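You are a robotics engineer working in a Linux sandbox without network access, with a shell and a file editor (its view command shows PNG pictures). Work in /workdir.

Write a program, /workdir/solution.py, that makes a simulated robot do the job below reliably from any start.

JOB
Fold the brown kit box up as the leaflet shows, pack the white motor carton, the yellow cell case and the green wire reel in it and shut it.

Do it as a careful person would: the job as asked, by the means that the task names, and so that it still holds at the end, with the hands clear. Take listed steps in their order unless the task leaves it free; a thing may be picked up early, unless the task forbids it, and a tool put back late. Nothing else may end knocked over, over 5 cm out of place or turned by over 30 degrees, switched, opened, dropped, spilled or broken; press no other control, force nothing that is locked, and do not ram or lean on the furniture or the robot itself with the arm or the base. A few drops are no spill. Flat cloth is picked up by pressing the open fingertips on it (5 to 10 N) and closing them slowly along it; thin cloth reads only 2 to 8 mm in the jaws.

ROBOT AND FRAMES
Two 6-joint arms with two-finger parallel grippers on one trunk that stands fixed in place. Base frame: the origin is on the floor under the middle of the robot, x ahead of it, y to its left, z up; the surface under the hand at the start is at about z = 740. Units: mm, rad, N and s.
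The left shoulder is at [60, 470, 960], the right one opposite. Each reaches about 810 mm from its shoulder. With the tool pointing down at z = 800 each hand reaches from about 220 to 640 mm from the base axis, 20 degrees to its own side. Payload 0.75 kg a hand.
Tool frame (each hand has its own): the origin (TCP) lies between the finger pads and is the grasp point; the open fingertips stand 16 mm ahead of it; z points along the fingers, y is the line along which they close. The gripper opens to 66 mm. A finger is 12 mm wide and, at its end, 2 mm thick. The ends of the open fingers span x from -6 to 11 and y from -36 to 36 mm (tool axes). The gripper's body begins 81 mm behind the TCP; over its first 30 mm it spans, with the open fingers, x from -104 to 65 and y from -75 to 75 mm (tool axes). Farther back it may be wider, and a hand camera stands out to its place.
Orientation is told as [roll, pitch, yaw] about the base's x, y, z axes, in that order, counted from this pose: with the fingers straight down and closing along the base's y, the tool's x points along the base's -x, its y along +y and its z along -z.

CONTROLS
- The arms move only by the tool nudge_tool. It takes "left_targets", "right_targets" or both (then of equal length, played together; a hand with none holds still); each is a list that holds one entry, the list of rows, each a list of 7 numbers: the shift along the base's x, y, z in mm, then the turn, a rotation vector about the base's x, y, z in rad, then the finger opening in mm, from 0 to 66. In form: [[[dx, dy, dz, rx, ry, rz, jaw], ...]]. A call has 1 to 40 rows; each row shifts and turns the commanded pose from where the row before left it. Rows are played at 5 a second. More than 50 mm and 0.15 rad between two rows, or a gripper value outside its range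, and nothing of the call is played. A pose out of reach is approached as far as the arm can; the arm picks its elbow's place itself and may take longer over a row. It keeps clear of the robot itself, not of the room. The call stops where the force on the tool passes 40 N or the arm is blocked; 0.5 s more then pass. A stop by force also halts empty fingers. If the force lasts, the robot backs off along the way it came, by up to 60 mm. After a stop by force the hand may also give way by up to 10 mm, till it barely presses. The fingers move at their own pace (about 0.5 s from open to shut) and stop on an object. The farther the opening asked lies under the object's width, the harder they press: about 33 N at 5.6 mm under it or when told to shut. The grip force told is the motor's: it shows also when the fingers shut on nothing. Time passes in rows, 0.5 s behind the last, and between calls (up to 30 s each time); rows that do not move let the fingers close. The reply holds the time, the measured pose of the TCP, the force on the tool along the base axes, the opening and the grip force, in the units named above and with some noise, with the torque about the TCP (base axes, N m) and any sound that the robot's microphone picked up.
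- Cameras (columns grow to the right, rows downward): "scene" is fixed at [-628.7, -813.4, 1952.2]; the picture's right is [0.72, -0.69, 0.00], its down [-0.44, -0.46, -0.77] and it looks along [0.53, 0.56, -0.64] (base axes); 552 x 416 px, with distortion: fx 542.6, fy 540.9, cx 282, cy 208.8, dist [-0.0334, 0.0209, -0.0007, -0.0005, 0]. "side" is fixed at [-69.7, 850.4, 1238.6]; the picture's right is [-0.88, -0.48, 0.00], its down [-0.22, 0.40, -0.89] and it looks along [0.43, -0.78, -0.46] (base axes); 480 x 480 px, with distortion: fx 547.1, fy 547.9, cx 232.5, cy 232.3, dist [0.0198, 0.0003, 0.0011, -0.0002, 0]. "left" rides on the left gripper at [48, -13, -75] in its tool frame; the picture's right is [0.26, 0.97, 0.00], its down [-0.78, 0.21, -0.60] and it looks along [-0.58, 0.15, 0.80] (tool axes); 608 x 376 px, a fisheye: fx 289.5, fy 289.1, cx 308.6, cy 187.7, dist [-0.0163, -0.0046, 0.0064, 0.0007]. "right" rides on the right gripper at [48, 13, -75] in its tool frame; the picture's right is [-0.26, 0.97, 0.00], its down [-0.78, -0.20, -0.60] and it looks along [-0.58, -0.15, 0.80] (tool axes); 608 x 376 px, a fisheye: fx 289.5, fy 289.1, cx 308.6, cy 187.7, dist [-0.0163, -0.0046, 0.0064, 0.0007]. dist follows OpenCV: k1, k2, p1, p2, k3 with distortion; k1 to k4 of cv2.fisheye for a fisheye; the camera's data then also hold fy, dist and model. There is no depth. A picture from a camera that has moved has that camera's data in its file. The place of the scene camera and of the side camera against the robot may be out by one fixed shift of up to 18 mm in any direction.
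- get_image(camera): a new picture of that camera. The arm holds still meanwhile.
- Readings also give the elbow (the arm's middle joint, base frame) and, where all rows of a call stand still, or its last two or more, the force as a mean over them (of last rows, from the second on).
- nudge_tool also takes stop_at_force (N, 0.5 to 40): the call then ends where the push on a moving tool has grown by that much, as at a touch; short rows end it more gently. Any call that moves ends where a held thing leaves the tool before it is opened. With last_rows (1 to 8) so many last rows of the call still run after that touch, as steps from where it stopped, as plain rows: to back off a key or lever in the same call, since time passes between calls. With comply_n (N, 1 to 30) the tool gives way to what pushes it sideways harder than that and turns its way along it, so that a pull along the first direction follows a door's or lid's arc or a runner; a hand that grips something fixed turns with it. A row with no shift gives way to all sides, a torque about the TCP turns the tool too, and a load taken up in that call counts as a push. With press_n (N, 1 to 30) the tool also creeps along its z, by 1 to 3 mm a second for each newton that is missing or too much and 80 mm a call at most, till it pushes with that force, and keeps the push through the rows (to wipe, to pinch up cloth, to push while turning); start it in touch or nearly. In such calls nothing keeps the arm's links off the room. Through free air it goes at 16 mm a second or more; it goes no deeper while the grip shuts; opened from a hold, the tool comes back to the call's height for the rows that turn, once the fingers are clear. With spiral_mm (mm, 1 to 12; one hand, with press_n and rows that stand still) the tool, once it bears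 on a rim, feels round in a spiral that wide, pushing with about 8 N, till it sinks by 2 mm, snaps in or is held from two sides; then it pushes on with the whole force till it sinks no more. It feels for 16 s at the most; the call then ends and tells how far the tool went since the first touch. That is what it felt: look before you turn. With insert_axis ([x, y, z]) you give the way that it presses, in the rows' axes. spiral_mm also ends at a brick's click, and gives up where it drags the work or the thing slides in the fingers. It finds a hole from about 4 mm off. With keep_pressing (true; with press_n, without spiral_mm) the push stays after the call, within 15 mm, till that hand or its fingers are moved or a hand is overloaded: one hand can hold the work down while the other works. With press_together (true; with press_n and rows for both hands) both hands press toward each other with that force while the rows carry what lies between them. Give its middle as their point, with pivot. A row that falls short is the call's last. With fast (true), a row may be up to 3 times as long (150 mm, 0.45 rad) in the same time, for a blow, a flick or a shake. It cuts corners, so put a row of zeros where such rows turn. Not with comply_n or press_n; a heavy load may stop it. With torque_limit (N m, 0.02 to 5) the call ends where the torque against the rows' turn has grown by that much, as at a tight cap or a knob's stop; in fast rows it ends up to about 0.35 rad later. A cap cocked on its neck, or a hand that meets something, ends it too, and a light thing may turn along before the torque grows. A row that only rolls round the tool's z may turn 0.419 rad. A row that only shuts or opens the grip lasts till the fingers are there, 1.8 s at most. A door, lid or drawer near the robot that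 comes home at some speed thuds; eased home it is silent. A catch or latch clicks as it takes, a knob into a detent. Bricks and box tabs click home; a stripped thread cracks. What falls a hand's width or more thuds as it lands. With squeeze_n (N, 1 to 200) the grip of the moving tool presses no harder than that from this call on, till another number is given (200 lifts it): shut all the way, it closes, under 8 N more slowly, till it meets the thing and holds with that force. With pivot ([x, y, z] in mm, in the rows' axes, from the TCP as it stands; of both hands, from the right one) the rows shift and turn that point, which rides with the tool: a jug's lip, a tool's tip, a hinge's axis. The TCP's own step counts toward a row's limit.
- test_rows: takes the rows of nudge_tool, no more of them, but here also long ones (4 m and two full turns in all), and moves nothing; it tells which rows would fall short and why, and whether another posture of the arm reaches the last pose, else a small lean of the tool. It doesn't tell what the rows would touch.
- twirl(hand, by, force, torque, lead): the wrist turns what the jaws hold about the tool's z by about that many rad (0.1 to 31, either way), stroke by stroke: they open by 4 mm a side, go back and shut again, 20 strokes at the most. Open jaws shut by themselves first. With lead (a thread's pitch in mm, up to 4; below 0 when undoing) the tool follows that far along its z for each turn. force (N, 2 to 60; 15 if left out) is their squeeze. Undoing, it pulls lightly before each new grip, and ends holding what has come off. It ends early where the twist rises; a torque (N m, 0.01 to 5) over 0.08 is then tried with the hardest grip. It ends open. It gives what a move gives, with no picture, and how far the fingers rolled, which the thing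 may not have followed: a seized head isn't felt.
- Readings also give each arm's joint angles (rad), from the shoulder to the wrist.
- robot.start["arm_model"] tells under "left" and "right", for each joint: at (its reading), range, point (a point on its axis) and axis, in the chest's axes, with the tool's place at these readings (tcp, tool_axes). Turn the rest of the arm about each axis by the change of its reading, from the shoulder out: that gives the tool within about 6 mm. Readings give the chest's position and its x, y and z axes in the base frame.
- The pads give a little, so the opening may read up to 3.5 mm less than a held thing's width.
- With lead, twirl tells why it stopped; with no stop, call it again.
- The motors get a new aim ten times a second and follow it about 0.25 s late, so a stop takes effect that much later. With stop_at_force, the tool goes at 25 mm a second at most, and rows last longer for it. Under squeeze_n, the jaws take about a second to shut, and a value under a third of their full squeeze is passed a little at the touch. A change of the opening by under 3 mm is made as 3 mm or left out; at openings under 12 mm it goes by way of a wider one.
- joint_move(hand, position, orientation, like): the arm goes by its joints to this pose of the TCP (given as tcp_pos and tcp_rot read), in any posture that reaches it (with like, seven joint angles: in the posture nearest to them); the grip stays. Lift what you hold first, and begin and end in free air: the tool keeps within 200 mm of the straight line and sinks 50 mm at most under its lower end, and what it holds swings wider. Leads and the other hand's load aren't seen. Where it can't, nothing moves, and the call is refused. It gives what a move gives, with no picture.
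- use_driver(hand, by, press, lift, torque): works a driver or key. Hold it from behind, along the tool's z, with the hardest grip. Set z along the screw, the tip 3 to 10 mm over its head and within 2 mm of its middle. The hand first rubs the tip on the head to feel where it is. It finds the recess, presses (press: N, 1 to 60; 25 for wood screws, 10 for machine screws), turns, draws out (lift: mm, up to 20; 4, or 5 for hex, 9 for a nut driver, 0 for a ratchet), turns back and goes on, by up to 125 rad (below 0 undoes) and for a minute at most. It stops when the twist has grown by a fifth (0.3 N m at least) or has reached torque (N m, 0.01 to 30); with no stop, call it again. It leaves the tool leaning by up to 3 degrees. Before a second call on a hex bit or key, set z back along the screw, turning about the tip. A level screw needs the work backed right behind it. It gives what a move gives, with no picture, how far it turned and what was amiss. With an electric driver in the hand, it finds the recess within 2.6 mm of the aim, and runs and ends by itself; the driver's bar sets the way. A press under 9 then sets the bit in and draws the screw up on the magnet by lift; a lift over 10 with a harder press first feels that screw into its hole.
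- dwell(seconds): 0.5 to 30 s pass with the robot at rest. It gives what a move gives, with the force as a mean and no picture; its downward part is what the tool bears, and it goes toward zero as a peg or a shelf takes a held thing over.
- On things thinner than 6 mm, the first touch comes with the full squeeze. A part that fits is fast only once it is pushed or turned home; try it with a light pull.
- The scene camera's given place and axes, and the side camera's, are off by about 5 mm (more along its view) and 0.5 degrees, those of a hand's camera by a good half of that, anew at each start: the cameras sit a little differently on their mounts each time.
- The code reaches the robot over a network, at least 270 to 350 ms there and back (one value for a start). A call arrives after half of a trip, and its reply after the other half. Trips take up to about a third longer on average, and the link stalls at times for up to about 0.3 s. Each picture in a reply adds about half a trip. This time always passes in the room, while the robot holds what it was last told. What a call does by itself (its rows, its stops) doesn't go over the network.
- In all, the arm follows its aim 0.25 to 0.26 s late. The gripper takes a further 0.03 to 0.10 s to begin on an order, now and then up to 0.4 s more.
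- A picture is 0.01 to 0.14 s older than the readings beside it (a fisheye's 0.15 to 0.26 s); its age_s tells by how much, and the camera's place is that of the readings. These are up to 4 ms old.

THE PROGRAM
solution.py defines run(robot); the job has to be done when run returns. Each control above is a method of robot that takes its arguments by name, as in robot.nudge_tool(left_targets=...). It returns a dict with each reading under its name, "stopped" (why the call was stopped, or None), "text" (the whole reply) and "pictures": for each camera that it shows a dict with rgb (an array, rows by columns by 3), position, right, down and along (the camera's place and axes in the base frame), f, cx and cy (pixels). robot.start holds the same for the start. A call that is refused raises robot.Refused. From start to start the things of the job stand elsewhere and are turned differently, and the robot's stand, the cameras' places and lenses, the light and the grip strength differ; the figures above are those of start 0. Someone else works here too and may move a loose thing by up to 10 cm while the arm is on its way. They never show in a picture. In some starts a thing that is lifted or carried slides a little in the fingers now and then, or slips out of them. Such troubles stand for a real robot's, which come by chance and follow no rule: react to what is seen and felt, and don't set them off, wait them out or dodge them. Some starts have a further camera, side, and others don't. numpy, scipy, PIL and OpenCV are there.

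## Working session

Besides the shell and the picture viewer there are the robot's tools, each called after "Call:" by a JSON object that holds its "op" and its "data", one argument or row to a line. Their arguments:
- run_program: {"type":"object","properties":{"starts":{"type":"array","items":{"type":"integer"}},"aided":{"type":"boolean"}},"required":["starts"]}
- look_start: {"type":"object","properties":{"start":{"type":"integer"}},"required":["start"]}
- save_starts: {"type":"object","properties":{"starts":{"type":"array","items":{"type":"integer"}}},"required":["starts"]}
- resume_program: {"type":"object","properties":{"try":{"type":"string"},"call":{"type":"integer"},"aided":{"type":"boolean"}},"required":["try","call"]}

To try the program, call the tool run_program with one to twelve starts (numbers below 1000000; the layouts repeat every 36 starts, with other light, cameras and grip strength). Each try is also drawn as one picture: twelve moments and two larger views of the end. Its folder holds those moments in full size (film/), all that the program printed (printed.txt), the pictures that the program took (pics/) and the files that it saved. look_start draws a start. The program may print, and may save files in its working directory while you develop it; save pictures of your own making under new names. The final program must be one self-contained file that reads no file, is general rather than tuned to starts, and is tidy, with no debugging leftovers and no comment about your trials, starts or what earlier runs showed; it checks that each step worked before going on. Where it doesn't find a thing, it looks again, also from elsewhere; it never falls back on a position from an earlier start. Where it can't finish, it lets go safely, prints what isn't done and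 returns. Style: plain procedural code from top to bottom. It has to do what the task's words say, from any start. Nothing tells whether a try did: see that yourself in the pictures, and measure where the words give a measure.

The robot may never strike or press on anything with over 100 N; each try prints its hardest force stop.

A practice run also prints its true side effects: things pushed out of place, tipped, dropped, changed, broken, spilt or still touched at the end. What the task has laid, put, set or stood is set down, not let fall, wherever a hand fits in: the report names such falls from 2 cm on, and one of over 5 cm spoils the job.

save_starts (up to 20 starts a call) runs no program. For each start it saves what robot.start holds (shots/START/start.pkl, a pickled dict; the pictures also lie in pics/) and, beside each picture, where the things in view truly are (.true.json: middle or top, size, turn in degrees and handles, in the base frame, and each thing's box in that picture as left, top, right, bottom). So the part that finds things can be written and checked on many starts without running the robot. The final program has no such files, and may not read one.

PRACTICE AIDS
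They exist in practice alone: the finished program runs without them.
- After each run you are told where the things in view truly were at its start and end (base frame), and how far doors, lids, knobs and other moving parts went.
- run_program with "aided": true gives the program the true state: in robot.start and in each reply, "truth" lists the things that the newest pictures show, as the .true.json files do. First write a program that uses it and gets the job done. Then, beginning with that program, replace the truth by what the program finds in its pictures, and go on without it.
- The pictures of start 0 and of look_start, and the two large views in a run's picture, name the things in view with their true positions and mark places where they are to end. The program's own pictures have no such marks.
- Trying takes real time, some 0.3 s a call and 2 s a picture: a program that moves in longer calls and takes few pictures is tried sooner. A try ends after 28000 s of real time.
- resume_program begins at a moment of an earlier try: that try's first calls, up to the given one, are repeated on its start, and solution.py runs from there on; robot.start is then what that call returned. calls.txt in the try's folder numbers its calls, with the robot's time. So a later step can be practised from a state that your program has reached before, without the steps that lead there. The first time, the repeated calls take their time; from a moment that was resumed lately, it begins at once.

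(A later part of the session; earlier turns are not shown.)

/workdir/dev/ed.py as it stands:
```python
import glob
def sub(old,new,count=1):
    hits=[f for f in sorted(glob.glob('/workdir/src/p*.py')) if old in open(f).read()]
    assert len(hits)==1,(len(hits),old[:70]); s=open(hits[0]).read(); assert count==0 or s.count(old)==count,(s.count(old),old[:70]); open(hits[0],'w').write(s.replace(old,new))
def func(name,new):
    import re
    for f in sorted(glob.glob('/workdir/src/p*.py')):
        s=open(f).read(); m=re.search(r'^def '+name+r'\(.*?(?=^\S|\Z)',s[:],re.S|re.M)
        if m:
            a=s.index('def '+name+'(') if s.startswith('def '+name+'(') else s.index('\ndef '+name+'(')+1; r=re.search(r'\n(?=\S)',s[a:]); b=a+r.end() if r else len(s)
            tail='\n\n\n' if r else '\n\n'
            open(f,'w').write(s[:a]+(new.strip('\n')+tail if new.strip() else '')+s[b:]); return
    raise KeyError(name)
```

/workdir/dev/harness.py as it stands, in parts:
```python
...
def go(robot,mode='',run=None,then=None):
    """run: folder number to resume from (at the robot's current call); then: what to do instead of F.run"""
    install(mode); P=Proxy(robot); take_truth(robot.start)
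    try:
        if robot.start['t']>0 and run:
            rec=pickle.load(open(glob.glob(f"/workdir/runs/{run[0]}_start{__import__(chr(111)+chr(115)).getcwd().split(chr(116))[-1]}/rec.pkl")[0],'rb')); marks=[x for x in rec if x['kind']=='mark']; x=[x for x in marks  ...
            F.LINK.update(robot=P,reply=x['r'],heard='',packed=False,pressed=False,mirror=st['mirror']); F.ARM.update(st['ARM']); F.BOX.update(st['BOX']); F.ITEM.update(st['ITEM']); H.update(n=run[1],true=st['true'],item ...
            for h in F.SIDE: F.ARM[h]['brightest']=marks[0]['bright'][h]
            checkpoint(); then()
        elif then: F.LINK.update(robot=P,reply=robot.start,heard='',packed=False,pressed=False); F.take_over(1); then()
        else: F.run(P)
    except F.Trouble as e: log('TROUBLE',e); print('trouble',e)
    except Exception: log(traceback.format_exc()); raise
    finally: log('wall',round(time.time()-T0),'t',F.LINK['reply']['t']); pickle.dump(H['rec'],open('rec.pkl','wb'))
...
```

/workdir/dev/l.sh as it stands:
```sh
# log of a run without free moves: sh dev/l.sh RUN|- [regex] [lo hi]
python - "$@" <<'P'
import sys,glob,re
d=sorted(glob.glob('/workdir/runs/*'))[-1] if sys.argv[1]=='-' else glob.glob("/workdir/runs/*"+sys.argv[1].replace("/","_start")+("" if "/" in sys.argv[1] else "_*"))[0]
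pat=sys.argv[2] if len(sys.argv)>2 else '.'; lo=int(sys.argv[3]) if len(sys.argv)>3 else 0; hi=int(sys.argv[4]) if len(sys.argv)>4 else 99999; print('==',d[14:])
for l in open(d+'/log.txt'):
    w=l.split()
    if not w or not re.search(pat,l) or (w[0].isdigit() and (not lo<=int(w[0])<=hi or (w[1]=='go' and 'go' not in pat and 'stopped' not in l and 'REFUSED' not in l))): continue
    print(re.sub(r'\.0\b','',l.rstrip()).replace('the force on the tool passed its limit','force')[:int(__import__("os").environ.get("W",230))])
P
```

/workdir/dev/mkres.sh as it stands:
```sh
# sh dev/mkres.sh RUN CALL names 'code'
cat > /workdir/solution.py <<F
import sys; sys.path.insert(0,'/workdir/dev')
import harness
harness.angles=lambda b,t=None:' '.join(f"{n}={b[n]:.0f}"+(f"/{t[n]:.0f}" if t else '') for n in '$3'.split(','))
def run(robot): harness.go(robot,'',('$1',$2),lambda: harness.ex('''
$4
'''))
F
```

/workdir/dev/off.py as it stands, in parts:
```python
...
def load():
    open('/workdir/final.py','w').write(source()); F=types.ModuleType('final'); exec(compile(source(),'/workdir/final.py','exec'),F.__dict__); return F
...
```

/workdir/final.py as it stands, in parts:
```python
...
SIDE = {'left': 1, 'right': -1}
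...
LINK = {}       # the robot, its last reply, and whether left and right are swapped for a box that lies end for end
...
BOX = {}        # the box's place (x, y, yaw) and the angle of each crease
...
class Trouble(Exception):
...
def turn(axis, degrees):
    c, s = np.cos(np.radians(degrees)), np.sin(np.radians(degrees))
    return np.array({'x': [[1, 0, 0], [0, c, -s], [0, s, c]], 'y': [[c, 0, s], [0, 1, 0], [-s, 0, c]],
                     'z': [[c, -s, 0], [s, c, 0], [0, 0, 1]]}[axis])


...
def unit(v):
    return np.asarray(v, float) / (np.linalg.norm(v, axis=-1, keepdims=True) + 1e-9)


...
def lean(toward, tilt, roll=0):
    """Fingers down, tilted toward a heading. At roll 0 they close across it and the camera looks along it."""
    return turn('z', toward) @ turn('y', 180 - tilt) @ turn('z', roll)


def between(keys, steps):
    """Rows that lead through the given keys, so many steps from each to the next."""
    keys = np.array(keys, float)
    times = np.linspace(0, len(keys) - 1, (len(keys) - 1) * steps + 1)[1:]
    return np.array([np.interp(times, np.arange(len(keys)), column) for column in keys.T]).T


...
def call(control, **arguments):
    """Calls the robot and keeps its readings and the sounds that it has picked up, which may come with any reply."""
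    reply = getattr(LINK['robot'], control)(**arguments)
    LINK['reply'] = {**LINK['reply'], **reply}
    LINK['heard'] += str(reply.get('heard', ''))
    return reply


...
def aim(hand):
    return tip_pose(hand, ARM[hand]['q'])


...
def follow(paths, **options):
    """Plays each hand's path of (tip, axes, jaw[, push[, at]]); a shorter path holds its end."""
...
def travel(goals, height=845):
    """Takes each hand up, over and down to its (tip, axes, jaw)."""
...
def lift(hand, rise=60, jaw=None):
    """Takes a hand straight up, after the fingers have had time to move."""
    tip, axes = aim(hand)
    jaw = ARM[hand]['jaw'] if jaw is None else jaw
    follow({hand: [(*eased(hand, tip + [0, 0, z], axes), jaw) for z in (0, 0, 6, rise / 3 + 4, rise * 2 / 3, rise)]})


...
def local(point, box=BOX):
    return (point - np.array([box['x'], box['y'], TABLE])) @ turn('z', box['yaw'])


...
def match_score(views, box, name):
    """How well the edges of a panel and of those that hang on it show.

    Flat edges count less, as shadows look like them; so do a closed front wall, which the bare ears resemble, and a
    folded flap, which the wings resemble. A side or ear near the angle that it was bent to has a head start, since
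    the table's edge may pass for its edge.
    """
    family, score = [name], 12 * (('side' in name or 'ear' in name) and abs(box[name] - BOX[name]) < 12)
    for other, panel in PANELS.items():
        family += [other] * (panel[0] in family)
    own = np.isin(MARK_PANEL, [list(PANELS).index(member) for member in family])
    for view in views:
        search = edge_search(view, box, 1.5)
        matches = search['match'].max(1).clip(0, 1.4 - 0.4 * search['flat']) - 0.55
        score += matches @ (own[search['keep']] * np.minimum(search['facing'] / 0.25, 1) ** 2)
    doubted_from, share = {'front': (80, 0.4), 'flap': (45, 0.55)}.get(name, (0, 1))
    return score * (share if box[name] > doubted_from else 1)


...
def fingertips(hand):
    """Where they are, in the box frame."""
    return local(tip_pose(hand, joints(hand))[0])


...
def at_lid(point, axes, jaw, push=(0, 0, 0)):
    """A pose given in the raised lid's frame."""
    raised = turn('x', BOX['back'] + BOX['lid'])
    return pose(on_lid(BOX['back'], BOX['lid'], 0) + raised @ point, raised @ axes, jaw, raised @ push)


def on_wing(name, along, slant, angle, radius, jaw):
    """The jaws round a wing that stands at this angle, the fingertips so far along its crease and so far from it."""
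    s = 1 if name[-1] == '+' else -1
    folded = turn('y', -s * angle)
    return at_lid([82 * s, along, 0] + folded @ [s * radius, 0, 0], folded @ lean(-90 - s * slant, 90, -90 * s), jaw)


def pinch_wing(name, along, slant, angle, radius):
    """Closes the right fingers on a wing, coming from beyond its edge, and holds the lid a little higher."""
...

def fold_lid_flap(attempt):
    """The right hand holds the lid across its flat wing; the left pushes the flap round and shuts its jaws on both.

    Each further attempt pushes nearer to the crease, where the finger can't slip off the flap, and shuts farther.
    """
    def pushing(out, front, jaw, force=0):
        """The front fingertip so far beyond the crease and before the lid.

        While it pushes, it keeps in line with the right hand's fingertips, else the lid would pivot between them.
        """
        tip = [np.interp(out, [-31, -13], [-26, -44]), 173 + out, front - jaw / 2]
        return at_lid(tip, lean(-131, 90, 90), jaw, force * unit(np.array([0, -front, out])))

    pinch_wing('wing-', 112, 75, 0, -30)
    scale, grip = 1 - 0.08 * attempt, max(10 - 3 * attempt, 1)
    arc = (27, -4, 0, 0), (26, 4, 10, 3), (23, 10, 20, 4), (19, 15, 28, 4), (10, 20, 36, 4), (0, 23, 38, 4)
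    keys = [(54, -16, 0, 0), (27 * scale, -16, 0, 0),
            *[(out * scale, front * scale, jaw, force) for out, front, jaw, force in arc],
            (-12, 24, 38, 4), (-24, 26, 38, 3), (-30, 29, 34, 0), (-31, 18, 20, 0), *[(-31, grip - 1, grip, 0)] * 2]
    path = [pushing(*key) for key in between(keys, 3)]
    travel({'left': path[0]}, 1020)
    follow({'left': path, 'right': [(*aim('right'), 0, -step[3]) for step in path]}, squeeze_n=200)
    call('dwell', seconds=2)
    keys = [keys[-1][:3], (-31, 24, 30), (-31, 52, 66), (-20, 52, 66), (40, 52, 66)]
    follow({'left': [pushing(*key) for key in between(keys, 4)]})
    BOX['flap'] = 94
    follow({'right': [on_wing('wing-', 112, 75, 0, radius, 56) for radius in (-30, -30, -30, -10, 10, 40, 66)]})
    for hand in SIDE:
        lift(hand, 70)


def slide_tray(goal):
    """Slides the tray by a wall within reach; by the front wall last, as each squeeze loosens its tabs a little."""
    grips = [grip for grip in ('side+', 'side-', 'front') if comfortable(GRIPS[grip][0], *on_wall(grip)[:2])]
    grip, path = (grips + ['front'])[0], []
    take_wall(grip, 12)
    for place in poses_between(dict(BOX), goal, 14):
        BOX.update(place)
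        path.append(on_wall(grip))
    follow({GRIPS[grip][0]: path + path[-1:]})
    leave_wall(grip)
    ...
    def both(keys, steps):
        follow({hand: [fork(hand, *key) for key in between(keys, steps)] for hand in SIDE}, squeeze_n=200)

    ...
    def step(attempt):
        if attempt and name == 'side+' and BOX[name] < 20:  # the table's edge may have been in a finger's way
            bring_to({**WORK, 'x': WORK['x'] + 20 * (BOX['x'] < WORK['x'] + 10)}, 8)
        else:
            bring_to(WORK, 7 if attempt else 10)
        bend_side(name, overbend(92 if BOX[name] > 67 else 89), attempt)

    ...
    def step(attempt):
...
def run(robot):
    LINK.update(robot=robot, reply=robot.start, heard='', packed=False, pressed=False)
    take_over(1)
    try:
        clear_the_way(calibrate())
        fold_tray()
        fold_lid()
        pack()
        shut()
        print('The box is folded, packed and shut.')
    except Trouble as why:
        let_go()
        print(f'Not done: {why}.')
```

```bash
cd /workdir; W=200 sh dev/l.sh 156/118 "row|LOOK|pinch|fold_lid" 620 720 | sed 's/ r\[[^]]*\]//g; s/fold_lid_flap:[0-9]*//' | head -80; echo; for r in 146/80 148/74; do W=200 sh dev/l.sh $r "row " 0 2000 | head -24; done
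```

```text
== 156_start118
test says every row is in reach
626 pinch_wing:1177 r [-145.4 188.1 129.6] d[-1.4 -0.3 1.5] F[2 4 4] g65.9
628 pinch_wing:1181 r [-51.3 175.9 137.4] d[0.7 -1.1 1.3] F[-1 0 0] g1.9
630  l [255.6 -93.6 280.6] d[299.6 -332.9 57.3] F[-2 -1 -2] g0
      row 2 [429.7 -12.7 115.2] back=45 lid=17 flap=1 X=256 out=-56 front=305 r=310 a=100 g=0
632  l [210.9 -44.6 279.3] d[254.9 -283.9 56] F[6 3 -2] g0
      row 4 [429.9 -12.6 115.2] back=45 lid=17 flap=1 X=211 out=-35 front=261 r=263 a=98 g=0
634  l [165.2 8.2 280.4] d[209.2 -231.2 57.1] F[7 2 -2] g0
      row 6 [430.1 -12.7 115.2] back=45 lid=17 flap=1 X=165 out=-10 front=215 r=215 a=93 g=0
636  l [118.5 60.3 281.8] d[162.5 -179 58.5] F[9 1 -2] g0
      row 8 [430.1 -12.5 115.2] back=45 lid=17 flap=1 X=118 out=16 front=169 r=170 a=85 g=0
638  l [72.8 112.1 280.4] d[116.8 -127.2 57.2] F[9 -1 -2] g0
      row 10 [430.3 -12.4 115.2] back=45 lid=17 flap=1 X=72 out=38 front=123 r=129 a=73 g=0
640  l [26.5 163.5 281.1] d[70.5 -75.9 57.8] F[9 -2 -2] g0
      row 12 [430.4 -12.4 115.2] back=45 lid=17 flap=1 X=26 out=62 front=78 r=100 a=52 g=0
642  l [-19 214.9 281.3] d[25 -24.4 58] F[11 -4 -3] g0
      row 14 [430.6 -12.3 115.1] back=45 lid=17 flap=1 X=-20 out=86 front=34 r=93 a=21 g=0
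644  l [-44.9 240.1 255.3] d[-0.9 0.7 32] F[-3 0 4] g0
      row 16 [430.8 -12.3 115.2] back=45 lid=17 flap=1 X=-46 out=75 front=0 r=75 a=0 g=0
646  l [-44.9 241 226.7] d[-0.9 1.6 3.4] F[-3 -1 4] g0
      row 18 [430.9 -12.3 115.2] back=45 lid=17 flap=1 X=-46 out=50 front=-14 r=52 a=-16 g=0
649  l [-44.3 236.9 214.6] d[-18.3 49.8 50] F[-9 4 1] g0 | r [-51.5 174.1 140.3] d[0.5 -2.9 4.2] F[-1 -2 -5] g1.9
      row 2 [431.2 -12.2 115.1] back=45 lid=17 flap=1 X=-46 out=38 front=-16 r=41 a=-23 g=0
651  l [-43 227.6 209.1] d[-17 40.5 44.5] F[-8 4 -2] g0 | r [-51.5 174.5 140.1] d[0.5 -2.5 4] F[0 -1 -4] g1.9
      row 4 [431.2 -12.3 115.1] back=45 lid=17 flap=2 X=-44 out=28 front=-10 r=30 a=-20 g=0
653  l [-42.5 223.5 212.3] d[-16.5 36.5 47.7] F[-13 8 -1] g0 | r [-51.5 174.1 140.3] d[0.5 -2.9 4.2] F[0 -3 -3] g2.2
      row 6 [430.4 -13.6 114.7] back=46 lid=17 flap=4 X=-44 out=28 front=-8 r=29 a=-15 g=0
655  l [-43.1 220.3 214.4] d[-17.1 33.2 49.8] F[-7 5 -2] g7 | r [-51.5 174.5 140.1] d[0.5 -2.5 4] F[-0 -3 2] g2.2
      row 8 [428.5 -16.2 114.4] back=47 lid=18 flap=12 X=-45 out=27 front=-6 r=27 a=-12 g=7
657  l [-44.1 217.6 216.2] d[-18.1 30.6 51.6] F[-8 7 -2] g12.9 | r [-51.3 175.4 140.1] d[0.7 -1.6 4] F[-1 -5 1] g2.2
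      row 10 [427.5 -17.2 114.3] back=46 lid=20 flap=18 X=-45 out=27 front=-1 r=27 a=-1 g=13
659  l [-44.3 214 215.2] d[-18.3 26.9 50.5] F[-8 8 -1] g18.9 | r [-51.9 176.1 140] d[0.1 -0.9 4] F[-0 -0 2] g2.6
      row 12 [425.8 -17.4 114.3] back=45 lid=21 flap=27 X=-46 out=24 front=6 r=25 a=13 g=19
661  l [-44.7 212.8 215.8] d[-18.7 25.8 51.2] F[-11 10 2] g24.8 | r [-51.8 176.4 140.6] d[0.2 -0.6 4.5] F[-2 -6 -1] g3
      row 14 [423.4 -18.2 114.3] back=44 lid=24 flap=27 X=-47 out=24 front=7 r=25 a=17 g=25
663  l [-44.1 214 211.3] d[-18.1 27 46.7] F[-8 8 5] g30.3 | r [-51 176.4 141.3] d[1 -0.6 5.2] F[-0 -2 -0] g3
      row 16 [422.5 -19 114.2] back=43 lid=25 flap=31 X=-46 out=20 front=7 r=21 a=19 g=30
665  l [-44.6 212.9 210] d[-18.6 25.9 45.4] F[1 8 7] g35.1 | r [-51 175.4 141.7] d[1 -1.6 5.7] F[-1 -6 -4] g3
      row 18 [423 -20 113.9] back=44 lid=26 flap=32 X=-47 out=18 front=7 r=19 a=22 g=35
667  l [-44.4 213.9 199.7] d[-18.4 26.9 35] F[-3 7 7] g37.4 | r [-51.7 172.9 142.7] d[0.3 -4.1 6.7] F[0 -5 -5] g3.3
      row 20 [426.3 -21.9 113] back=45 lid=25 flap=27 X=-46 out=8 front=0 r=8 a=2 g=37
669  l [-42.9 213.4 189.9] d[-16.9 26.4 25.3] F[-2 9 7] g37.4 | r [-52.8 171.7 143] d[-0.8 -5.3 7] F[0 -3 -5] g3.3
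      row 22 [431 -27.4 111.2] back=46 lid=24 flap=26 X=-45 out=-1 front=-4 r=5 a=-105 g=37
671  l [-44.2 213.1 188] d[-18.2 26.1 23.4] F[-2 9 11] g37.7 | r [-56.2 167.6 143.2] d[-4.2 -9.4 7.1] F[-2 -6 -9] g2.6
      row 24 [443.3 -29.8 110] back=47 lid=19 flap=29 X=-44 out=2 front=-2 r=3 a=-43 g=38
673  l [-39.8 212.3 188.9] d[-13.8 25.2 24.3] F[-15 12 6] g37.4 | r [-53.1 167.7 144] d[-1.1 -9.3 8] F[5 -6 -5] g2.6
      row 26 [446.6 -31.9 108.5] back=44 lid=21 flap=29 X=-42 out=4 front=-1 r=4 a=-21 g=37
675  l [-33.6 211.2 188.4] d[-7.6 24.2 23.8] F[-14 13 5] g37 | r [-53.1 167.4 144.2] d[-1.1 -9.6 8.2] F[4 -7 0] g2.6
      row 28 [453.3 -37.7 106.2] back=40 lid=26 flap=27 X=-37 out=6 front=-1 r=6 a=-11 g=37
677  l [-30.4 207.5 187] d[-4.4 20.4 22.3] F[-15 15 3] g32.2 | r [-52.5 168.8 141.4] d[-0.5 -8.2 5.4] F[5 -8 2] g3
      row 30 [453.3 -39.5 105.5] back=35 lid=32 flap=25 X=-34 out=5 front=-1 r=5 a=-16 g=32
679  l [-30.6 204.3 185.4] d[-4.6 17.3 20.8] F[-6 10 11] g24.1 | r [-53.3 169 139.1] d[-1.3 -8 3.1] F[3 -8 -2] g3
      row 32 [455.5 -38.6 105.9] back=32 lid=34 flap=26 X=-32 out=4 front=-0 r=4 a=-3 g=24
681  l [-30.2 205.1 184.4] d[-4.2 18.1 19.8] F[4 4 10] g16.3 | r [-53.4 170.3 137.4] d[-1.4 -6.7 1.4] F[3 -7 -3] g2.2
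      row 34 [457.3 -36.5 106.6] back=31 lid=33 flap=29 X=-31 out=6 front=-1 r=6 a=-6 g=16
683  l [-30.4 204.1 184.3] d[-4.4 17 19.7] F[6 4 9] g9.2 | r [-53.4 171.1 137] d[-1.4 -5.9 1] F[2 -6 -3] g2.2
      row 36 [458.6 -35.7 106.8] back=31 lid=32 flap=30 X=-31 out=6 front=-0 r=6 a=-2 g=9
685  l [-30.5 204.5 183.7] d[-4.5 17.4 19.1] F[4 4 10] g9.2 | r [-53.3 171.9 136] d[-1.3 -5.1 -0] F[2 -6 -3] g2.2
      row 38 [458.7 -35.7 106.8] back=31 lid=32 flap=30 X=-31 out=6 front=-0 r=6 a=-5 g=9
687  l [-30.6 204.3 184] d[-4.6 17.3 19.3] F[4 4 10] g9.2 | r [-53.3 171.9 136] d[-1.3 -5.1 -0] F[1 -7 -3] g2.2
      row 39 [458.6 -35.7 106.8] back=31 lid=32 flap=30 X=-31 out=6 front=-1 r=6 a=-5 g=9
691  l [-44.2 208 237.3] d[-0.2 2.1 2.6] F[0 -0 -4] g65.9
693  r [-147.7 178.4 137.2] d[0.3 1.4 1.2] F[1 6 4] g56.2
695  l [-43.8 207.5 304.4] d[0.2 1.7 -0.2] F[12 -5 -4] g65.9
697  r [-149.5 176.4 206.7] d[-1.5 -0.6 0.7] F[0 -2 -4] g56.2
709 LOOK ('back', 'flap') [445.3 -22.6 111.6] err [-5.8 0.4 0.2] back=40/39 lid=17/17 flap=15/13

== 146_start80
test says every row is in reach
447 fold_lid_flap:1214 l [-26.3 190.2 164.2] d[-0.3 2.4 -0.3] r[0 -0.1 -0.2] F[1 -0 0] g11.1 | r [-52.2 175.4 139] d[-0.2 -2 2.9] r[-0.6 -0.5 -0.2] F[1 1 0] g1.9 stopped in row 37 (left hand): the hel
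== 148_start74
test says every row is in reach
423 fold_lid_flap:1214 l [-27.6 190.2 170.4] d[-1.6 2.6 5.7] r[-0.1 0.7 -0.2] F[-2 0 0] g11.1 | r [-51.6 175.8 139] d[0.4 -1.5 2.7] r[-0.6 -0.3 -0.1] F[1 -0 1] g2 stopped in row 37 (left hand): the he
```

```bash
cd /workdir; for r in 143/76 144/76 145/79; do W=200 sh dev/l.sh $r "row |fold_lid_flap.*\| r" 0 2000 | sed 's/ r\[[^]]*\]//g; s/fold_lid_flap:[0-9]*//' | awk '/\| r/{f=1} f' | head -44 | paste - - | sed 's/ \+/ /g' | cut -c1-210; done; grep -n "arc = \|keys = \[(54" -A1 dev/src_141/p6_fold.py runs/143_start76/solution.py | head
```

```text
449 l [-43.1 243.5 211.7] d[-17.1 50.8 49.4] F[-14 6 -0] g0 | r [-52.5 180.6 136.1] d[-0.5 -0.5 1.7] F[0 -0 1] g1.9	 row 2 [428.1 -5.9 117.1] back=44 lid=15 flap=1
451 l [-43.3 236.8 207.4] d[-17.3 44.2 45.1] F[-15 7 0] g0 | r [-52.5 179.9 136.4] d[-0.5 -1.1 2] F[-0 -0 0] g1.9	 row 4 [428.4 -5.7 117] back=44 lid=15 flap=2
453 l [-43.5 233.2 210.3] d[-17.5 40.6 47.9] F[-14 7 -2] g0 | r [-52.5 179.5 136.6] d[-0.5 -1.5 2.2] F[-0 -2 -3] g1.9	 row 6 [428 -6.7 116.8] back=44 lid=15 flap=5
455 l [-43.1 229.4 211.7] d[-17.1 36.8 49.3] F[-8 7 -4] g6.2 | r [-52.5 179.7 137.1] d[-0.5 -1.3 2.7] F[1 -3 1] g1.9	 row 8 [426.8 -8.4 116.5] back=45 lid=16 flap=13
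457 l [-43.8 224.2 213] d[-17.8 31.5 50.7] F[-11 9 -3] g13 | r [-52.4 180.8 137] d[-0.4 -0.2 2.7] F[-2 -4 2] g1.9	 row 10 [425.9 -9.4 116.4] back=43 lid=19 flap=25
459 l [-44.3 220.3 213] d[-18.3 27.7 50.6] F[-14 11 -1] g19.2 | r [-52.4 180.8 137] d[-0.4 -0.2 2.7] F[1 -6 1] g1.9	 row 12 [424.6 -9.3 116.5] back=43 lid=20 flap=34
461 l [-43.9 216.6 211.9] d[-17.9 23.9 49.5] F[-10 10 0] g24.8 | r [-51.6 181.3 137.5] d[0.4 0.2 3.1] F[-1 -3 -1] g2.2	 row 14 [423.6 -8.9 116.7] back=42 lid=20 flap=46
463 l [-45.2 207.7 210.9] d[-19.2 15 48.6] F[-9 6 2] g32.5 | r [-50.4 184.2 136.9] d[1.6 3.1 2.5] F[-1 -1 -3] g1.9	 row 16 [419.1 -5.9 117.6] back=43 lid=19 flap=69
465 l [-43.9 200 201.9] d[-17.9 7.4 39.6] F[-9 4 0] g42.5 | r [-48.9 184.5 137.8] d[3.1 3.4 3.4] F[-1 -0 -4] g1.9	 row 18 [420.9 -2.1 118] back=43 lid=16 flap=34
467 l [-45.2 199.3 199.6] d[-19.2 6.7 37.3] F[-10 5 3] g42.2 | r [-50.2 182.7 138.7] d[1.8 1.6 4.3] F[-2 -2 -6] g1.9	 row 20 [424.7 -1.9 117.9] back=43 lid=14 flap=34
469 l [-45.3 198.2 182] d[-19.3 5.6 19.7] F[-1 1 3] g42.2 | r [-51.1 181 139.9] d[0.9 -0.1 5.5] F[1 0 -3] g1.9	 row 22 [427.6 -2.7 117.5] back=43 lid=14 flap=34
471 l [-43 197.4 171] d[-17 4.8 8.7] F[-3 2 3] g42.2 | r [-51.9 179.9 140.9] d[0.1 -1.2 6.5] F[1 2 -4] g1.9	 row 24 [428.6 -3.6 117.3] back=43 lid=14 flap=34
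473 l [-34.4 194.9 166.1] d[-8.4 2.3 3.8] F[-13 5 -1] g42.2 | r [-52 179.6 140.3] d[-0 -1.5 5.9] F[2 1 -4] g1.9	 row 26 [430.8 -5.9 116.7] back=43 lid=14 flap=36
475 l [-30.1 193.7 166.9] d[-4.1 1.1 4.5] F[-12 5 -1] g39.4 | r [-52.9 177.3 140.7] d[-0.9 -3.8 6.3] F[0 -1 0] g1.9	 row 28 [434.1 -6.1 116.3] back=43 lid=14 flap=36
477 l [-26.6 187 168.8] d[-0.6 -5.6 6.4] F[-12 4 -3] g33.2 | r [-52.2 178.5 137.7] d[-0.2 -2.6 3.3] F[-1 -2 2] g1.9	 row 30 [432.8 -7.3 116.1] back=44 lid=15 flap=36
479 l [-25.4 188.8 166] d[0.6 -3.8 3.7] F[5 -1 3] g24.2 | r [-52.4 178.4 136.5] d[-0.4 -2.6 2.1] F[-0 -2 -0] g1.9	 row 32 [433 -7.5 116.1] back=44 lid=15 flap=34
481 l [-25.7 191.7 165.7] d[0.3 -1 3.4] F[10 -3 0] g16.4 | r [-51.9 179.1 135.4] d[0.1 -2 1] F[-0 0 1] g1.9	 row 34 [434.2 -8.8 115.6] back=43 lid=16 flap=30
483 l [-25.5 195.8 163.5] d[0.5 3.1 1.2] F[-1 1 0] g10.2 | r [-52.6 178.8 134.5] d[-0.6 -2.3 0.2] F[1 1 -0] g1.9 stopped in row 2 (left hand): the h	 row 36 [437.7 -10.4 115] back=42 lid=16 flap=20
486 l [-32.3 202.1 179.3] d[-6.3 9.4 16.9] F[28 -17 -18] g1.9 | r [-55.5 179.1 149] d[-3.5 -1.9 14.7] F[-14 5 14] g1.9	 row 2 [424.8 5.3 120.6] back=41 lid=14 flap=9
488 l [-32.5 202.4 179.8] d[-6.5 9.8 17.5] F[18 -12 -16] g1.9 | r [-55.4 179.4 148.9] d[-3.4 -1.6 14.5] F[-13 7 12] g1.9	 row 4 [424.9 5.1 120.5] back=41 lid=13 flap=9
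490 l [-43.5 219 206] d[-17.5 26.4 43.6] F[-2 1 -0] g7.8 | r [-51.4 183.1 139.4] d[0.6 2 5.1] F[-1 -0 3] g1.9	 row 6 [416.4 2.6 119.7] back=44 lid=16 flap=2
492 l [-45.6 216 214] d[-19.6 23.3 51.7] F[-15 7 -1] g13.6 | r [-50.2 185.1 137.9] d[1.8 4 3.5] F[-1 -2 2] g1.9	 row 8 [413.2 3.8 120.4] back=44 lid=15 flap=25
467 l [-42.7 243.7 210.3] d[-16.7 51.1 48] F[-13 6 0] g0 | r [-52.5 179.5 137.8] d[-0.5 -1.6 3.4] F[-1 -1 -4] g1.9	 row 2 [429.6 -5.3 116.9] back=44 lid=15 flap=1 X=-39 out=41 front=-13 r=43 a=-18 g=0
469 l [-43.9 236.8 205.4] d[-17.9 44.2 43.1] F[-14 7 -0] g0 | r [-52.5 179.5 137.8] d[-0.5 -1.6 3.4] F[-1 -1 -3] g1.9	 row 4 [429.7 -5.3 116.9] back=44 lid=15 flap=1 X=-41 out=33 front=-10 r=35 a=-17 g=0
471 l [-43.4 233.1 208.3] d[-17.4 40.5 46] F[-14 8 0] g0 | r [-52.5 179.3 137.9] d[-0.5 -1.8 3.5] F[1 -2 -3] g1.9	 row 6 [429.5 -6.1 116.7] back=44 lid=15 flap=6 X=-40 out=33 front=-7 r=34 a=-12 g=0
473 l [-43.9 229 211.2] d[-17.9 36.3 48.9] F[-15 10 -2] g6.2 | r [-53.2 179 137.8] d[-1.2 -2 3.4] F[1 -3 1] g1.9	 row 8 [427.1 -9.4 116.3] back=45 lid=16 flap=13 X=-41 out=31 front=-6 r=31 a=-11 g=6
475 l [-44.3 223 212.4] d[-18.3 30.4 50.1] F[-14 11 -0] g13 | r [-52.4 179.4 138.3] d[-0.4 -1.6 3.9] F[-1 -6 2] g1.9	 row 10 [426.3 -9.8 116.2] back=46 lid=16 flap=24 X=-41 out=29 front=3 r=29 a=5 g=13
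477 l [-43.5 223.1 210.7] d[-17.5 30.4 48.4] F[-13 11 -1] g19.5 | r [-52.4 180.3 137.9] d[-0.4 -0.8 3.5] F[-0 -5 1] g2.2	 row 12 [424.3 -9.3 116.4] back=44 lid=19 flap=29 X=-41 out=27 front=5 r=27 a=10 g=20
479 l [-43.5 222.1 211.6] d[-17.5 29.4 49.3] F[-10 9 -1] g24.8 | r [-51.6 180.9 138.3] d[0.4 -0.2 3.9] F[1 -6 1] g2.2	 row 14 [424 -9.5 116.3] back=44 lid=19 flap=34 X=-41 out=27 front=8 r=28 a=17 g=25
481 l [-43.4 217.9 209.4] d[-17.4 25.3 47] F[-11 9 2] g30.4 | r [-52.2 181 138.5] d[-0.2 -0 4.1] F[-1 -4 -3] g2.2	 row 16 [423 -9.6 116.4] back=44 lid=19 flap=49 X=-41 out=23 front=15 r=27 a=33 g=30
483 l [-45.2 212.2 205.8] d[-19.2 19.6 43.4] F[-8 7 3] g35.3 | r [-52.2 180.6 138.6] d[-0.2 -0.4 4.3] F[-1 -4 -2] g1.9	 row 18 [424.8 -8.4 116.6] back=44 lid=18 flap=66 X=-43 out=18 front=23 r=29 a=52 g=35
485 l [-44.6 208.3 200.1] d[-18.6 15.7 37.8] F[-9 6 4] g38.4 | r [-51.5 181.3 139.1] d[0.5 0.2 4.8] F[0 -5 -6] g1.9	 row 20 [424.4 -6.7 116.9] back=44 lid=17 flap=81 X=-42 out=11 front=28 r=30 a=68 g=38
487 l [-44.4 203.6 193] d[-18.4 11 30.6] F[-2 3 4] g38.4 | r [-51.5 180.4 139.8] d[0.5 -0.6 5.4] F[1 -0 -5] g1.9	 row 22 [427.3 -5.8 116.9] back=44 lid=15 flap=98 X=-42 out=4 front=30 r=30 a=83 g=38
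489 l [-43.6 201.3 182.1] d[-17.6 8.6 19.8] F[-3 1 6] g38.8 | r [-51.5 179.7 140.1] d[0.5 -1.3 5.7] F[1 -0 -5] g1.9	 row 24 [428.4 -5.2 116.8] back=44 lid=15 flap=122 X=-41 out=-6 front=28 r=28 a=102 g=39
491 l [-35.4 198 173.2] d[-9.4 5.4 10.9] F[-12 4 2] g38.8 | r [-51.5 179.7 140.1] d[0.5 -1.3 5.7] F[2 2 -3] g1.9	 row 26 [429.3 -4.4 117] back=44 lid=15 flap=137 X=-33 out=-15 front=26 r=30 a=120 g=39
493 l [-30.7 193.4 171.9] d[-4.7 0.8 9.6] F[-11 3 -0] g35.6 | r [-51.5 179.7 140.1] d[0.5 -1.3 5.7] F[1 2 0] g1.9	 row 28 [429.8 -4.5 116.9] back=44 lid=14 flap=139 X=-28 out=-18 front=28 r=33 a=123 g=36
495 l [-28.4 185.2 171.9] d[-2.4 -7.5 9.5] F[-11 3 1] g35.6 | r [-51.6 180.7 137.7] d[0.4 -0.3 3.3] F[1 2 1] g1.9	 row 30 [428.1 -5.8 116.9] back=44 lid=15 flap=126 X=-26 out=-23 front=34 r=41 a=125 g=36
497 l [-27.6 188.9 169.9] d[-1.6 -3.7 7.6] F[-2 -0 4] g24.8 | r [-51.5 180.4 137.7] d[0.5 -0.6 3.3] F[0 2 2] g1.9	 row 32 [428.1 -6.7 116.7] back=44 lid=15 flap=143 X=-25 out=-23 front=23 r=33 a=136 g=25
499 l [-27 192.9 166.5] d[-1 0.2 4.1] F[11 -4 1] g16.1 | r [-52.3 179.5 137.5] d[-0.3 -1.6 3.1] F[-1 1 1] g1.9	 row 34 [428.3 -7.7 116.5] back=45 lid=15 flap=156 X=-24 out=-25 front=12 r=28 a=153 g=16
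501 l [-27 195.5 165.4] d[-1 2.8 3.1] F[8 -3 1] g9.6 | r [-52.3 179.3 137.6] d[-0.3 -1.8 3.2] F[1 0 2] g1.9	 row 36 [428.6 -7.8 116.4] back=45 lid=15 flap=166 X=-24 out=-24 front=6 r=25 a=167 g=10
503 l [-27.2 195.2 164.9] d[-1.2 2.6 2.6] F[8 -3 1] g9.6 | r [-52.3 179.9 137.3] d[-0.3 -1.1 2.9] F[0 0 2] g1.9	 row 38 [428.6 -7.9 116.4] back=45 lid=15 flap=166 X=-24 out=-25 front=6 r=25 a=167 g=10
505 l [-27.2 195.2 164.9] d[-1.2 2.6 2.6] F[8 -3 2] g9.6 | r [-52.3 180 137] d[-0.3 -1.1 2.6] F[0 0 2] g1.9	 row 39 [428.7 -8 116.4] back=45 lid=15 flap=166 X=-24 out=-25 front=6 r=25 a=167 g=10
505 l [-26.6 189.8 169.9] d[-0.6 3.1 5] F[8 -4 3] g13.8 | r [-51.7 175.3 139.7] d[0.3 -1.3 3.4] F[-0 -0 1] g1.8	
dev/src_141/p6_fold.py:352:    keys = [(54, -16, 0, 0), (28, -16, 0, 0), (28, -4, 0, 0), (28, 5, 10, 3), (26, 12, 20, 5), (22, 19, 28, 5.5),
dev/src_141/p6_fold.py-353-            (12, 27, 42, 5), (0, 30, 42, 4), (-13, 29, 42, 4), (-25, 28, 40, 3), (-30, 29, 34, 0), (-31, 18, 20, 0),
```

```bash
cd /workdir; sed -n 66,73p final.py; sed -n 168,185p final.py; sed -n 878,892p final.py; cat > /tmp/e.py <<'E'
from ed import *
sub("folded flap, which the wings resemble. A side or ear near the angle that it was bent to has a head start, since\n    the table's edge may pass for its edge.",
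    "folded flap, which the lid's own end resembles. A side or ear near the angle that it was bent to has a head start,\n    since the table's edge may pass for its edge.")
func('fold_lid_flap','''
def fold_lid_flap(attempt):
    """The right hand holds the lid across its flat wing; the left pushes the flap round and shuts its jaws on both.

    The next attempt pushes farther out if the crease did not yield, else farther in, where the finger can't slip off.
    """
    def pushing(out, front, jaw, force=0):
        """The front fingertip so far beyond the crease and before the lid.

        While it pushes, it keeps in line with the right hand's fingertips, else the lid would pivot between them.
        """
        tip = [np.interp(out, [-31, -13], [-26, -44]), 173 + out, front - jaw / 2]
        return at_lid(tip, lean(-131, 90, 90), jaw, force * unit(np.array([0, -front, out])))

    def push(keys):
        path = [pushing(*key) for key in between(keys, 3)]
        follow({'left': path, 'right': [(*aim('right'), 0, -step[3]) for step in path]}, squeeze_n=200)

    def ahead(hand):
        return (fingertips(hand) - local(aim(hand)[0])) @ turn('x', BOX['back'] + BOX['lid'])[:, 2]

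    lever, grip = LINK['lever'], max(10 - 3 * attempt, 1)
    arc = [(out * lever, front * lever, jaw, force) for out, front, jaw, force in (
        (27, -4, 0, 0), (26, 4, 10, 3), (23, 10, 20, 4), (19, 15, 28, 4), (10, 20, 36, 4), (0, 23, 38, 4))]
    pinch_wing('wing-', 112, 75, 0, -30)
    travel({'left': pushing(54, -16, 0)}, 1020)
    push([(54, -16, 0, 0), (27 * lever, -16, 0, 0), *arc])
    if ahead('left') - ahead('right') > -4:
        LINK['lever'] -= 0.08
        push([arc[-1], (-12, 24, 38, 4), (-24, 26, 38, 3), (-30, 29, 34, 0), (-31, 18, 20, 0),
              *[(-31, grip - 1, grip, 0)] * 2])
        call('dwell', seconds=2)
        BOX['flap'] = 94
        keys = [(-31, grip - 1, grip), (-31, 24, 30), (-31, 52, 66), (-20, 52, 66), (40, 52, 66)]
    else:
        LINK['lever'] += 0.14
        push([arc[-1], (10, -16, 38, 0)])
        keys = [(10, -16, 38), (54, -16, 38)]
    follow({'left': [pushing(*key) for key in between(keys, 4)]})
    follow({'right': [on_wing('wing-', 112, 75, 0, radius, 56) for radius in (-30, -30, -30, -10, 10, 40, 66)]})
    for hand in SIDE:
        lift(hand, 70)
''')
sub("packed=False, pressed=False)","packed=False, pressed=False, lever=1)")
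E
cd dev; PYTHONPATH=. python /tmp/e.py; python -c "import off; off.load()"; sed -i 's/packed=False,pressed=False/packed=False,pressed=False,lever=1/g' harness.py; grep -n "^LINK" ../final.py
```

```text
def between(keys, steps):
    """Rows that lead through the given keys, so many steps from each to the next."""
    keys = np.array(keys, float)
    times = np.linspace(0, len(keys) - 1, (len(keys) - 1) * steps + 1)[1:]
    return np.array([np.interp(times, np.arange(len(keys)), column) for column in keys.T]).T



def tip_pose(hand, q):
    """The true place of the fingertips and the tool's true axes at these joint readings."""
    tcp, axes = forward(hand, q + ARM[hand]['calibration'][:6])
    return tcp + axes @ TIP, axes


def aim(hand):
    return tip_pose(hand, ARM[hand]['q'])


def reset_command(hand):
    """After a stop the robot commands the pose it stands in; the next free moves correct what is left."""
    q = joints(hand)
    ARM[hand].update(q=q, command=forward(hand, q - 0.85 * SAG * weight(hand, q)), push=np.zeros(3), rests=0)



def pose(tip, axes, jaw, push=(0, 0, 0), at=TIP):
    """A pose of a path, given in the box frame."""
    return world(tip), turned(axes), jaw, turned(np.array(push, float)), at


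def fingertips(hand):
    """Where they are, in the box frame."""
    return local(tip_pose(hand, joints(hand))[0])


def lies_at(goal, within):
    """Whether the box lies within so many mm of a place; a degree of yaw counts as 3.6 mm."""
    errors = BOX['x'] - goal['x'], BOX['y'] - goal['y'], 3.6 * wrapped(BOX['yaw'] - goal['yaw'])
    return np.abs(errors).max() < within
25:LINK = {}       # the robot, its last reply, and whether left and right are swapped for a box that lies end for end
```

```bash
cd /workdir; sh dev/mkres.sh 154 624 back,lid,flap,wing+,wing- "fold(LID_WORK, 'folding the flap', lambda: BOX['flap'] > 86, fold_lid_flap, ['back', 'flap'])
print('lever', LINK['lever'])"
```

```text
(no output)
```

Call:
{"op": "resume_program", "data": {
  "try": "154_start118",
  "call": 624,
  "aided": true
}}

```text
start 118: the program ran to its end; ended at 1307 s after 79 calls; force stops 0; side effects: none; picture: runs/157_start118/film.png
truly, at the start (base frame, mm): brown kit box middle [461.0, 8.0, 741.0], turned 154.0 degrees; white motor carton middle [537.0, 289.0, 755.0], turned 47.0 degrees; brown kit box inside top [460.0, 7.0, 743.0], turned 154.0 degrees; yellow cell case middle [412.0, -428.0, 751.0], turned 173.0 degrees; green wire reel middle [292.0, 293.0, 754.0], turned -179.0 degrees; brown kit box right lid wing middle [268.0, -153.0, 741.0], turned to 0.0 degrees (shut 90.0, open 0.0); brown kit box lid middle [360.0, -195.0, 741.0], turned to 0.0 degrees (shut 90.0, open 0.0); brown kit box back wall middle [409.0, -96.0, 741.0], turned to -0.0 degrees (shut 90.0, open 0.0); brown kit box right back ear middle [310.0, -46.0, 741.0], turned to 0.0 degrees (shut 90.0, open 0.0); brown kit box right front ear middle [414.0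, 163.0, 741.0], turned to -0.0 degrees (shut 90.0, open 0.0); brown kit box lid flap middle [313.0, -291.0, 741.0], turned to 0.0 degrees (shut 90.0, open 0.0); brown kit box left lid wing middle [449.0, -243.0, 741.0], turned to 0.0 degrees (shut 90.0, open 0.0); brown kit box right side middle [361.0, 58.0, 741.0], turned to 0.0 degrees (shut 90.0, open 0.0); brown kit box left back ear middle [509.0, -145.0, 741.0], turned to 0.0 degrees (shut 90.0, open 0.0); brown kit box wall top middle [525.0, 137.0, 741.0], turned to -0.0 degrees (shut 90.0, open 0.0); brown kit box front wall middle [513.0, 112.0, 741.0], turned to -0.0 degrees (shut 90.0, open 0.0)
truly, at the end (base frame, mm): brown kit box middle [430.0, -16.0, 741.0], turned 115.0 degrees; white motor carton middle [531.0, 371.0, 755.0], turned 0.0 degrees; brown kit box inside top [429.0, -16.0, 743.0], turned 115.0 degrees; yellow cell case middle [412.0, -428.0, 751.0], turned 173.0 degrees; green wire reel middle [308.0, 371.0, 754.0], turned -164.0 degrees; brown kit box left lid wing middle [314.0, -180.0, 851.0], turned to 0.4 degrees (shut 90.0, open 0.0); brown kit box lid flap middle [250.0, -99.0, 929.0], turned to 100.3 degrees (shut 90.0, open 0.0); brown kit box lid middle [273.0, -88.0, 848.0], turned to 17.4 degrees (shut 90.0, open 0.0); brown kit box left back ear middle [374.0, -106.0, 765.0], turned to 88.1 degrees (shut 90.0, open 0.0); brown kit box left side middle [466.0, -94.0, 766.0], turned to 91.4 degrees (shut 90.0, open 0.0); brown kit box right side middle [394.0, 63.0, 766.0], turned to 91.2 degrees (shut 90.0, open 0.0); brown kit box back wall middle [330.0, -62.0, 758.0], turned to 41.5 degrees (shut 90.0, open 0.0); brown kit box right lid wing middle [249.0, -2.0,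 860.0], turned to 73.0 degrees (shut 90.0, open 0.0); brown kit box wall top middle [511.0, 22.0, 791.0], turned to 87.4 degrees (shut 90.0, open 0.0); brown kit box front wall middle [514.0, 23.0, 766.0], turned to 89.4 degrees (shut 90.0, open 0.0); brown kit box inner wall middle [507.0, 20.0, 767.0], turned to 91.7 degrees (shut 90.0, open 0.0)
truly, parts that move: brown kit box right lid wing turns from 90 (shut) to 0 (open) degrees: 0 at the start, 0 to 73 on the way, 73 at the end; brown kit box lid turns from 90 (shut) to 0 (open) degrees: 0 at the start, 0 to 21.6 on the way, 17.4 at the end; brown kit box back wall turns from 90 (shut) to 0 (open) degrees: -0 at the start, -0 to 46.3 on the way, 41.5 at the end; brown kit box right back ear turns from 90 (shut) to 0 (open) degrees: 0 at the start, 0 to 88 on the way, 87.7 at the end; brown kit box right front ear turns from 90 (shut) to 0 (open) degrees: -0 at the start, -0 to -0 on the way, -0 at the end; brown kit box lid flap turns from 90 (shut) to 0 (open) degrees: 0 at the start, 0 to 172 on the way, 100.3 at the end; brown kit box left lid wing turns from 90 (shut) to 0 (open) degrees: 0 at the start, 0 to 0.4 on the way, 0.4 at the end; brown kit box right side turns from 90 (shut) to 0 (open) degrees: 0 at the start, 0 to 91.3 on the way, 91.2 at the end
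lever 1.06
```

```bash
cd /workdir; W=220 sh dev/l.sh - "." 620 820 | sed 's/ r\[[^]]*\]//g'
```

```text
== 157_start118
test says every row is in reach
628 pinch_wing:1181 r [-51.3 175.3 139.2] d[0.7 -1.7 3.2] F[-1 2 0] g1.9
632 push:1215 l [-44.3 209.8 197.1] d[-0.3 8.7 4.9] F[-4 8 9] g38.5 | r [-52.2 173 141.8] d[-0.2 -4 5.8] F[1 -4 -6] g2.6
634 push:1215 l [-44.7 239.6 184.5] d[-0.7 -0.8 1] F[11 -5 -0] g38.9 | r [-52.2 175 138.2] d[-0.2 -2 2.2] F[-1 1 0] g1.9
636 fold_lid_flap:1237 l [-44.7 261.8 224.3] d[-0.7 1.4 1.6] F[12 -6 -2] g38.9
638 fold_lid_flap:1238 r [-147.3 176 135.3] d[0.7 -1 -0.7] F[2 5 3] g56.2
640 fold_lid_flap:1240 l [-43.6 262.8 292.8] d[0.4 2.4 0.1] F[15 -7 -4] g38.9
642 fold_lid_flap:1240 r [-148.6 177.7 205.8] d[-0.6 0.7 -0.2] F[2 1 -4] g56.2
654 LOOK ('back', 'flap') [434.1 -15.3 114.3] err [-5.8 0.3 0.3] back=41/41 lid=19/17 flap=33/33 wing+=71/73 wing-=3/0
658 take_wall:1131 l [86.1 -29.3 21.3] d[-0.4 0.7 -0.7] F[7 1 5] g2.2
660 slide_tray:1251 l [84.7 -30.8 21.9] d[-1.8 -0.8 -0.1] F[-11 -2 -5] g2.2
662 leave_wall:1137 l [86.2 -29.6 86.9] d[-0.3 0.4 1.9] F[1 -0 -4] g28.1
670 LOOK ('back',) [427.7 -13.8 115.6] err [-5.7 0.5 0.4] back=40/40 lid=18/17 flap=33/33 wing+=71/73 wing-=-1/0
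674 pinch_wing:1181 r [-51.4 174.6 137.1] d[0.6 -2.5 1] F[-0 -1 1] g1.9
678 push:1215 l [-46.3 194.6 202.3] d[-2.3 -3.8 8.6] F[-3 3 6] g38.9 | r [-51.6 176.1 139.8] d[0.4 -1 3.7] F[1 -2 -6] g2.2
680 push:1215 l [-27.7 190.7 166.6] d[-1.7 2.2 2.7] F[-4 1 1] g6.3 | r [-52.2 175.9 138] d[-0.2 -1.2 1.9] F[1 -0 0] g1.9 stopped in row 17 (left hand): the held thing left the tool; the co
682 push:1215 l [-26.5 189.8 165.4] d[-0.5 1.3 1.4] F[-11 4 -1] g11.5 | r [-51.4 177.1 136.1] d[0.6 0.1 0] F[-1 -2 -1] g1.9
685 fold_lid_flap:1237 l [-43.4 205.1 235.7] d[0.6 -1 1] F[1 -2 -4] g65.9
687 fold_lid_flap:1238 r [-147 177.6 136] d[1 0.5 -0.1] F[2 5 3] g56.2
689 fold_lid_flap:1240 l [-43.8 204.5 304.4] d[0.2 -1.6 -0.2] F[13 -5 -5] g65.9
691 fold_lid_flap:1240 r [-147.9 177.9 205.2] d[0.1 0.8 -0.9] F[0 -0 -4] g56.2
703 LOOK ('back', 'flap') [430.2 -15.5 114.7] err [-5.8 0.5 0.5] back=42/42 lid=17/17 flap=97/100 wing+=71/73 wing-=2/0
wall 131 t 1305.5
```

```bash
cd /workdir; cat > /tmp/e.py <<'E'
from ed import *
sub("LINK = {}       # the robot, its last reply, and whether left and right are swapped for a box that lies end for end",
    "LINK = {}       # the robot, its last reply, whether left and right are swapped, and how the job stands")
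E
cd dev; PYTHONPATH=. python /tmp/e.py; python -c "import off; off.load()"; cd ..; awk 'length>120{print FILENAME": "FNR}' final.py; python -m pyflakes final.py 2>&1 | head; cp final.py solution.py; cp final.py cand_158.py; rm -rf dev/src_cand158; cp -r src dev/src_cand158; diff good_149.py solution.py
```

```text
python3.13: No module named pyflakes
25c25
< LINK = {}       # the robot, its last reply, and whether left and right are swapped for a box that lies end for end
---
> LINK = {}       # the robot, its last reply, whether left and right are swapped, and how the job stands
785,786c785,787
<     Flat edges count less, as shadows look like them; so does a closed front wall, which the bare ears resemble.
<     A side or ear near the angle that it was bent to has a head start, since the table's edge may pass for its edge.
---
>     Flat edges count less, as shadows look like them; so do a closed front wall, which the bare ears resemble, and a
>     folded flap, which the lid's own end resembles. A side or ear near the angle that it was bent to has a head start,
>     since the table's edge may pass for its edge.
796c797,798
<     return score * (0.4 if name == 'front' and box[name] > 80 else 1)
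---
>     doubted_from, share = {'front': (80, 0.4), 'flap': (45, 0.55)}.get(name, (0, 1))
>     return score * (share if box[name] > doubted_from else 1)
1201c1203
<     Each further attempt pushes nearer to the crease, where the finger can't slip off the flap, and shuts farther.
---
>     The next attempt pushes farther out if the crease did not yield, else farther in, where the finger can't slip off.
1210a1213,1222
>     def push(keys):
>         path = [pushing(*key) for key in between(keys, 3)]
>         follow({'left': path, 'right': [(*aim('right'), 0, -step[3]) for step in path]}, squeeze_n=200)
> 
>     def ahead(hand):
>         return (fingertips(hand) - local(aim(hand)[0])) @ turn('x', BOX['back'] + BOX['lid'])[:, 2]
> 
>     lever, grip = LINK['lever'], max(10 - 3 * attempt, 1)
>     arc = [(out * lever, front * lever, jaw, force) for out, front, jaw, force in (
>         (27, -4, 0, 0), (26, 4, 10, 3), (23, 10, 20, 4), (19, 15, 28, 4), (10, 20, 36, 4), (0, 23, 38, 4))]
1212,1221c1224,1236
<     scale, grip = 1 - 0.08 * attempt, max(10 - 3 * attempt, 1)
<     arc = (27, -4, 0, 0), (26, 4, 10, 3), (23, 10, 20, 4), (19, 15, 28, 4), (10, 20, 36, 4), (0, 23, 38, 4)
<     keys = [(54, -16, 0, 0), (27 * scale, -16, 0, 0),
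<             *[(out * scale, front * scale, jaw, force) for out, front, jaw, force in arc],
<             (-12, 24, 38, 4), (-24, 26, 38, 3), (-30, 29, 34, 0), (-31, 18, 20, 0), *[(-31, grip - 1, grip, 0)] * 2]
<     path = [pushing(*key) for key in between(keys, 3)]
<     travel({'left': path[0]}, 1020)
<     follow({'left': path, 'right': [(*aim('right'), 0, -step[3]) for step in path]}, squeeze_n=200)
<     call('dwell', seconds=2)
<     keys = [keys[-1][:3], (-31, 24, 30), (-31, 52, 66), (-20, 52, 66), (40, 52, 66)]
---
>     travel({'left': pushing(54, -16, 0)}, 1020)
>     push([(54, -16, 0, 0), (27 * lever, -16, 0, 0), *arc])
>     if ahead('left') - ahead('right') > -4:
>         LINK['lever'] -= 0.08
>         push([arc[-1], (-12, 24, 38, 4), (-24, 26, 38, 3), (-30, 29, 34, 0), (-31, 18, 20, 0),
>               *[(-31, grip - 1, grip, 0)] * 2])
>         call('dwell', seconds=2)
>         BOX['flap'] = 94
>         keys = [(-31, grip - 1, grip), (-31, 24, 30), (-31, 52, 66), (-20, 52, 66), (40, 52, 66)]
>     else:
>         LINK['lever'] += 0.14
>         push([arc[-1], (10, -16, 38, 0)])
>         keys = [(10, -16, 38), (54, -16, 38)]
1223d1237
<     BOX['flap'] = 94
1438c1452
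<     """Presses the lid and then the front wall's top down; tells whether both lay as high as on a shut box."""
---
>     """Presses the lid and then the front wall's top down; tells whether the lid sank in behind the standing wall."""
1449c1463
<     return heights[0] < 58 and heights[1] > 46
---
>     return heights[0] < min(heights[1] - 2, 58) and heights[1] > 46
1557c1571
<     LINK.update(robot=robot, reply=robot.start, heard='', packed=False, pressed=False)
---
>     LINK.update(robot=robot, reply=robot.start, heard='', packed=False, pressed=False, lever=1)
```

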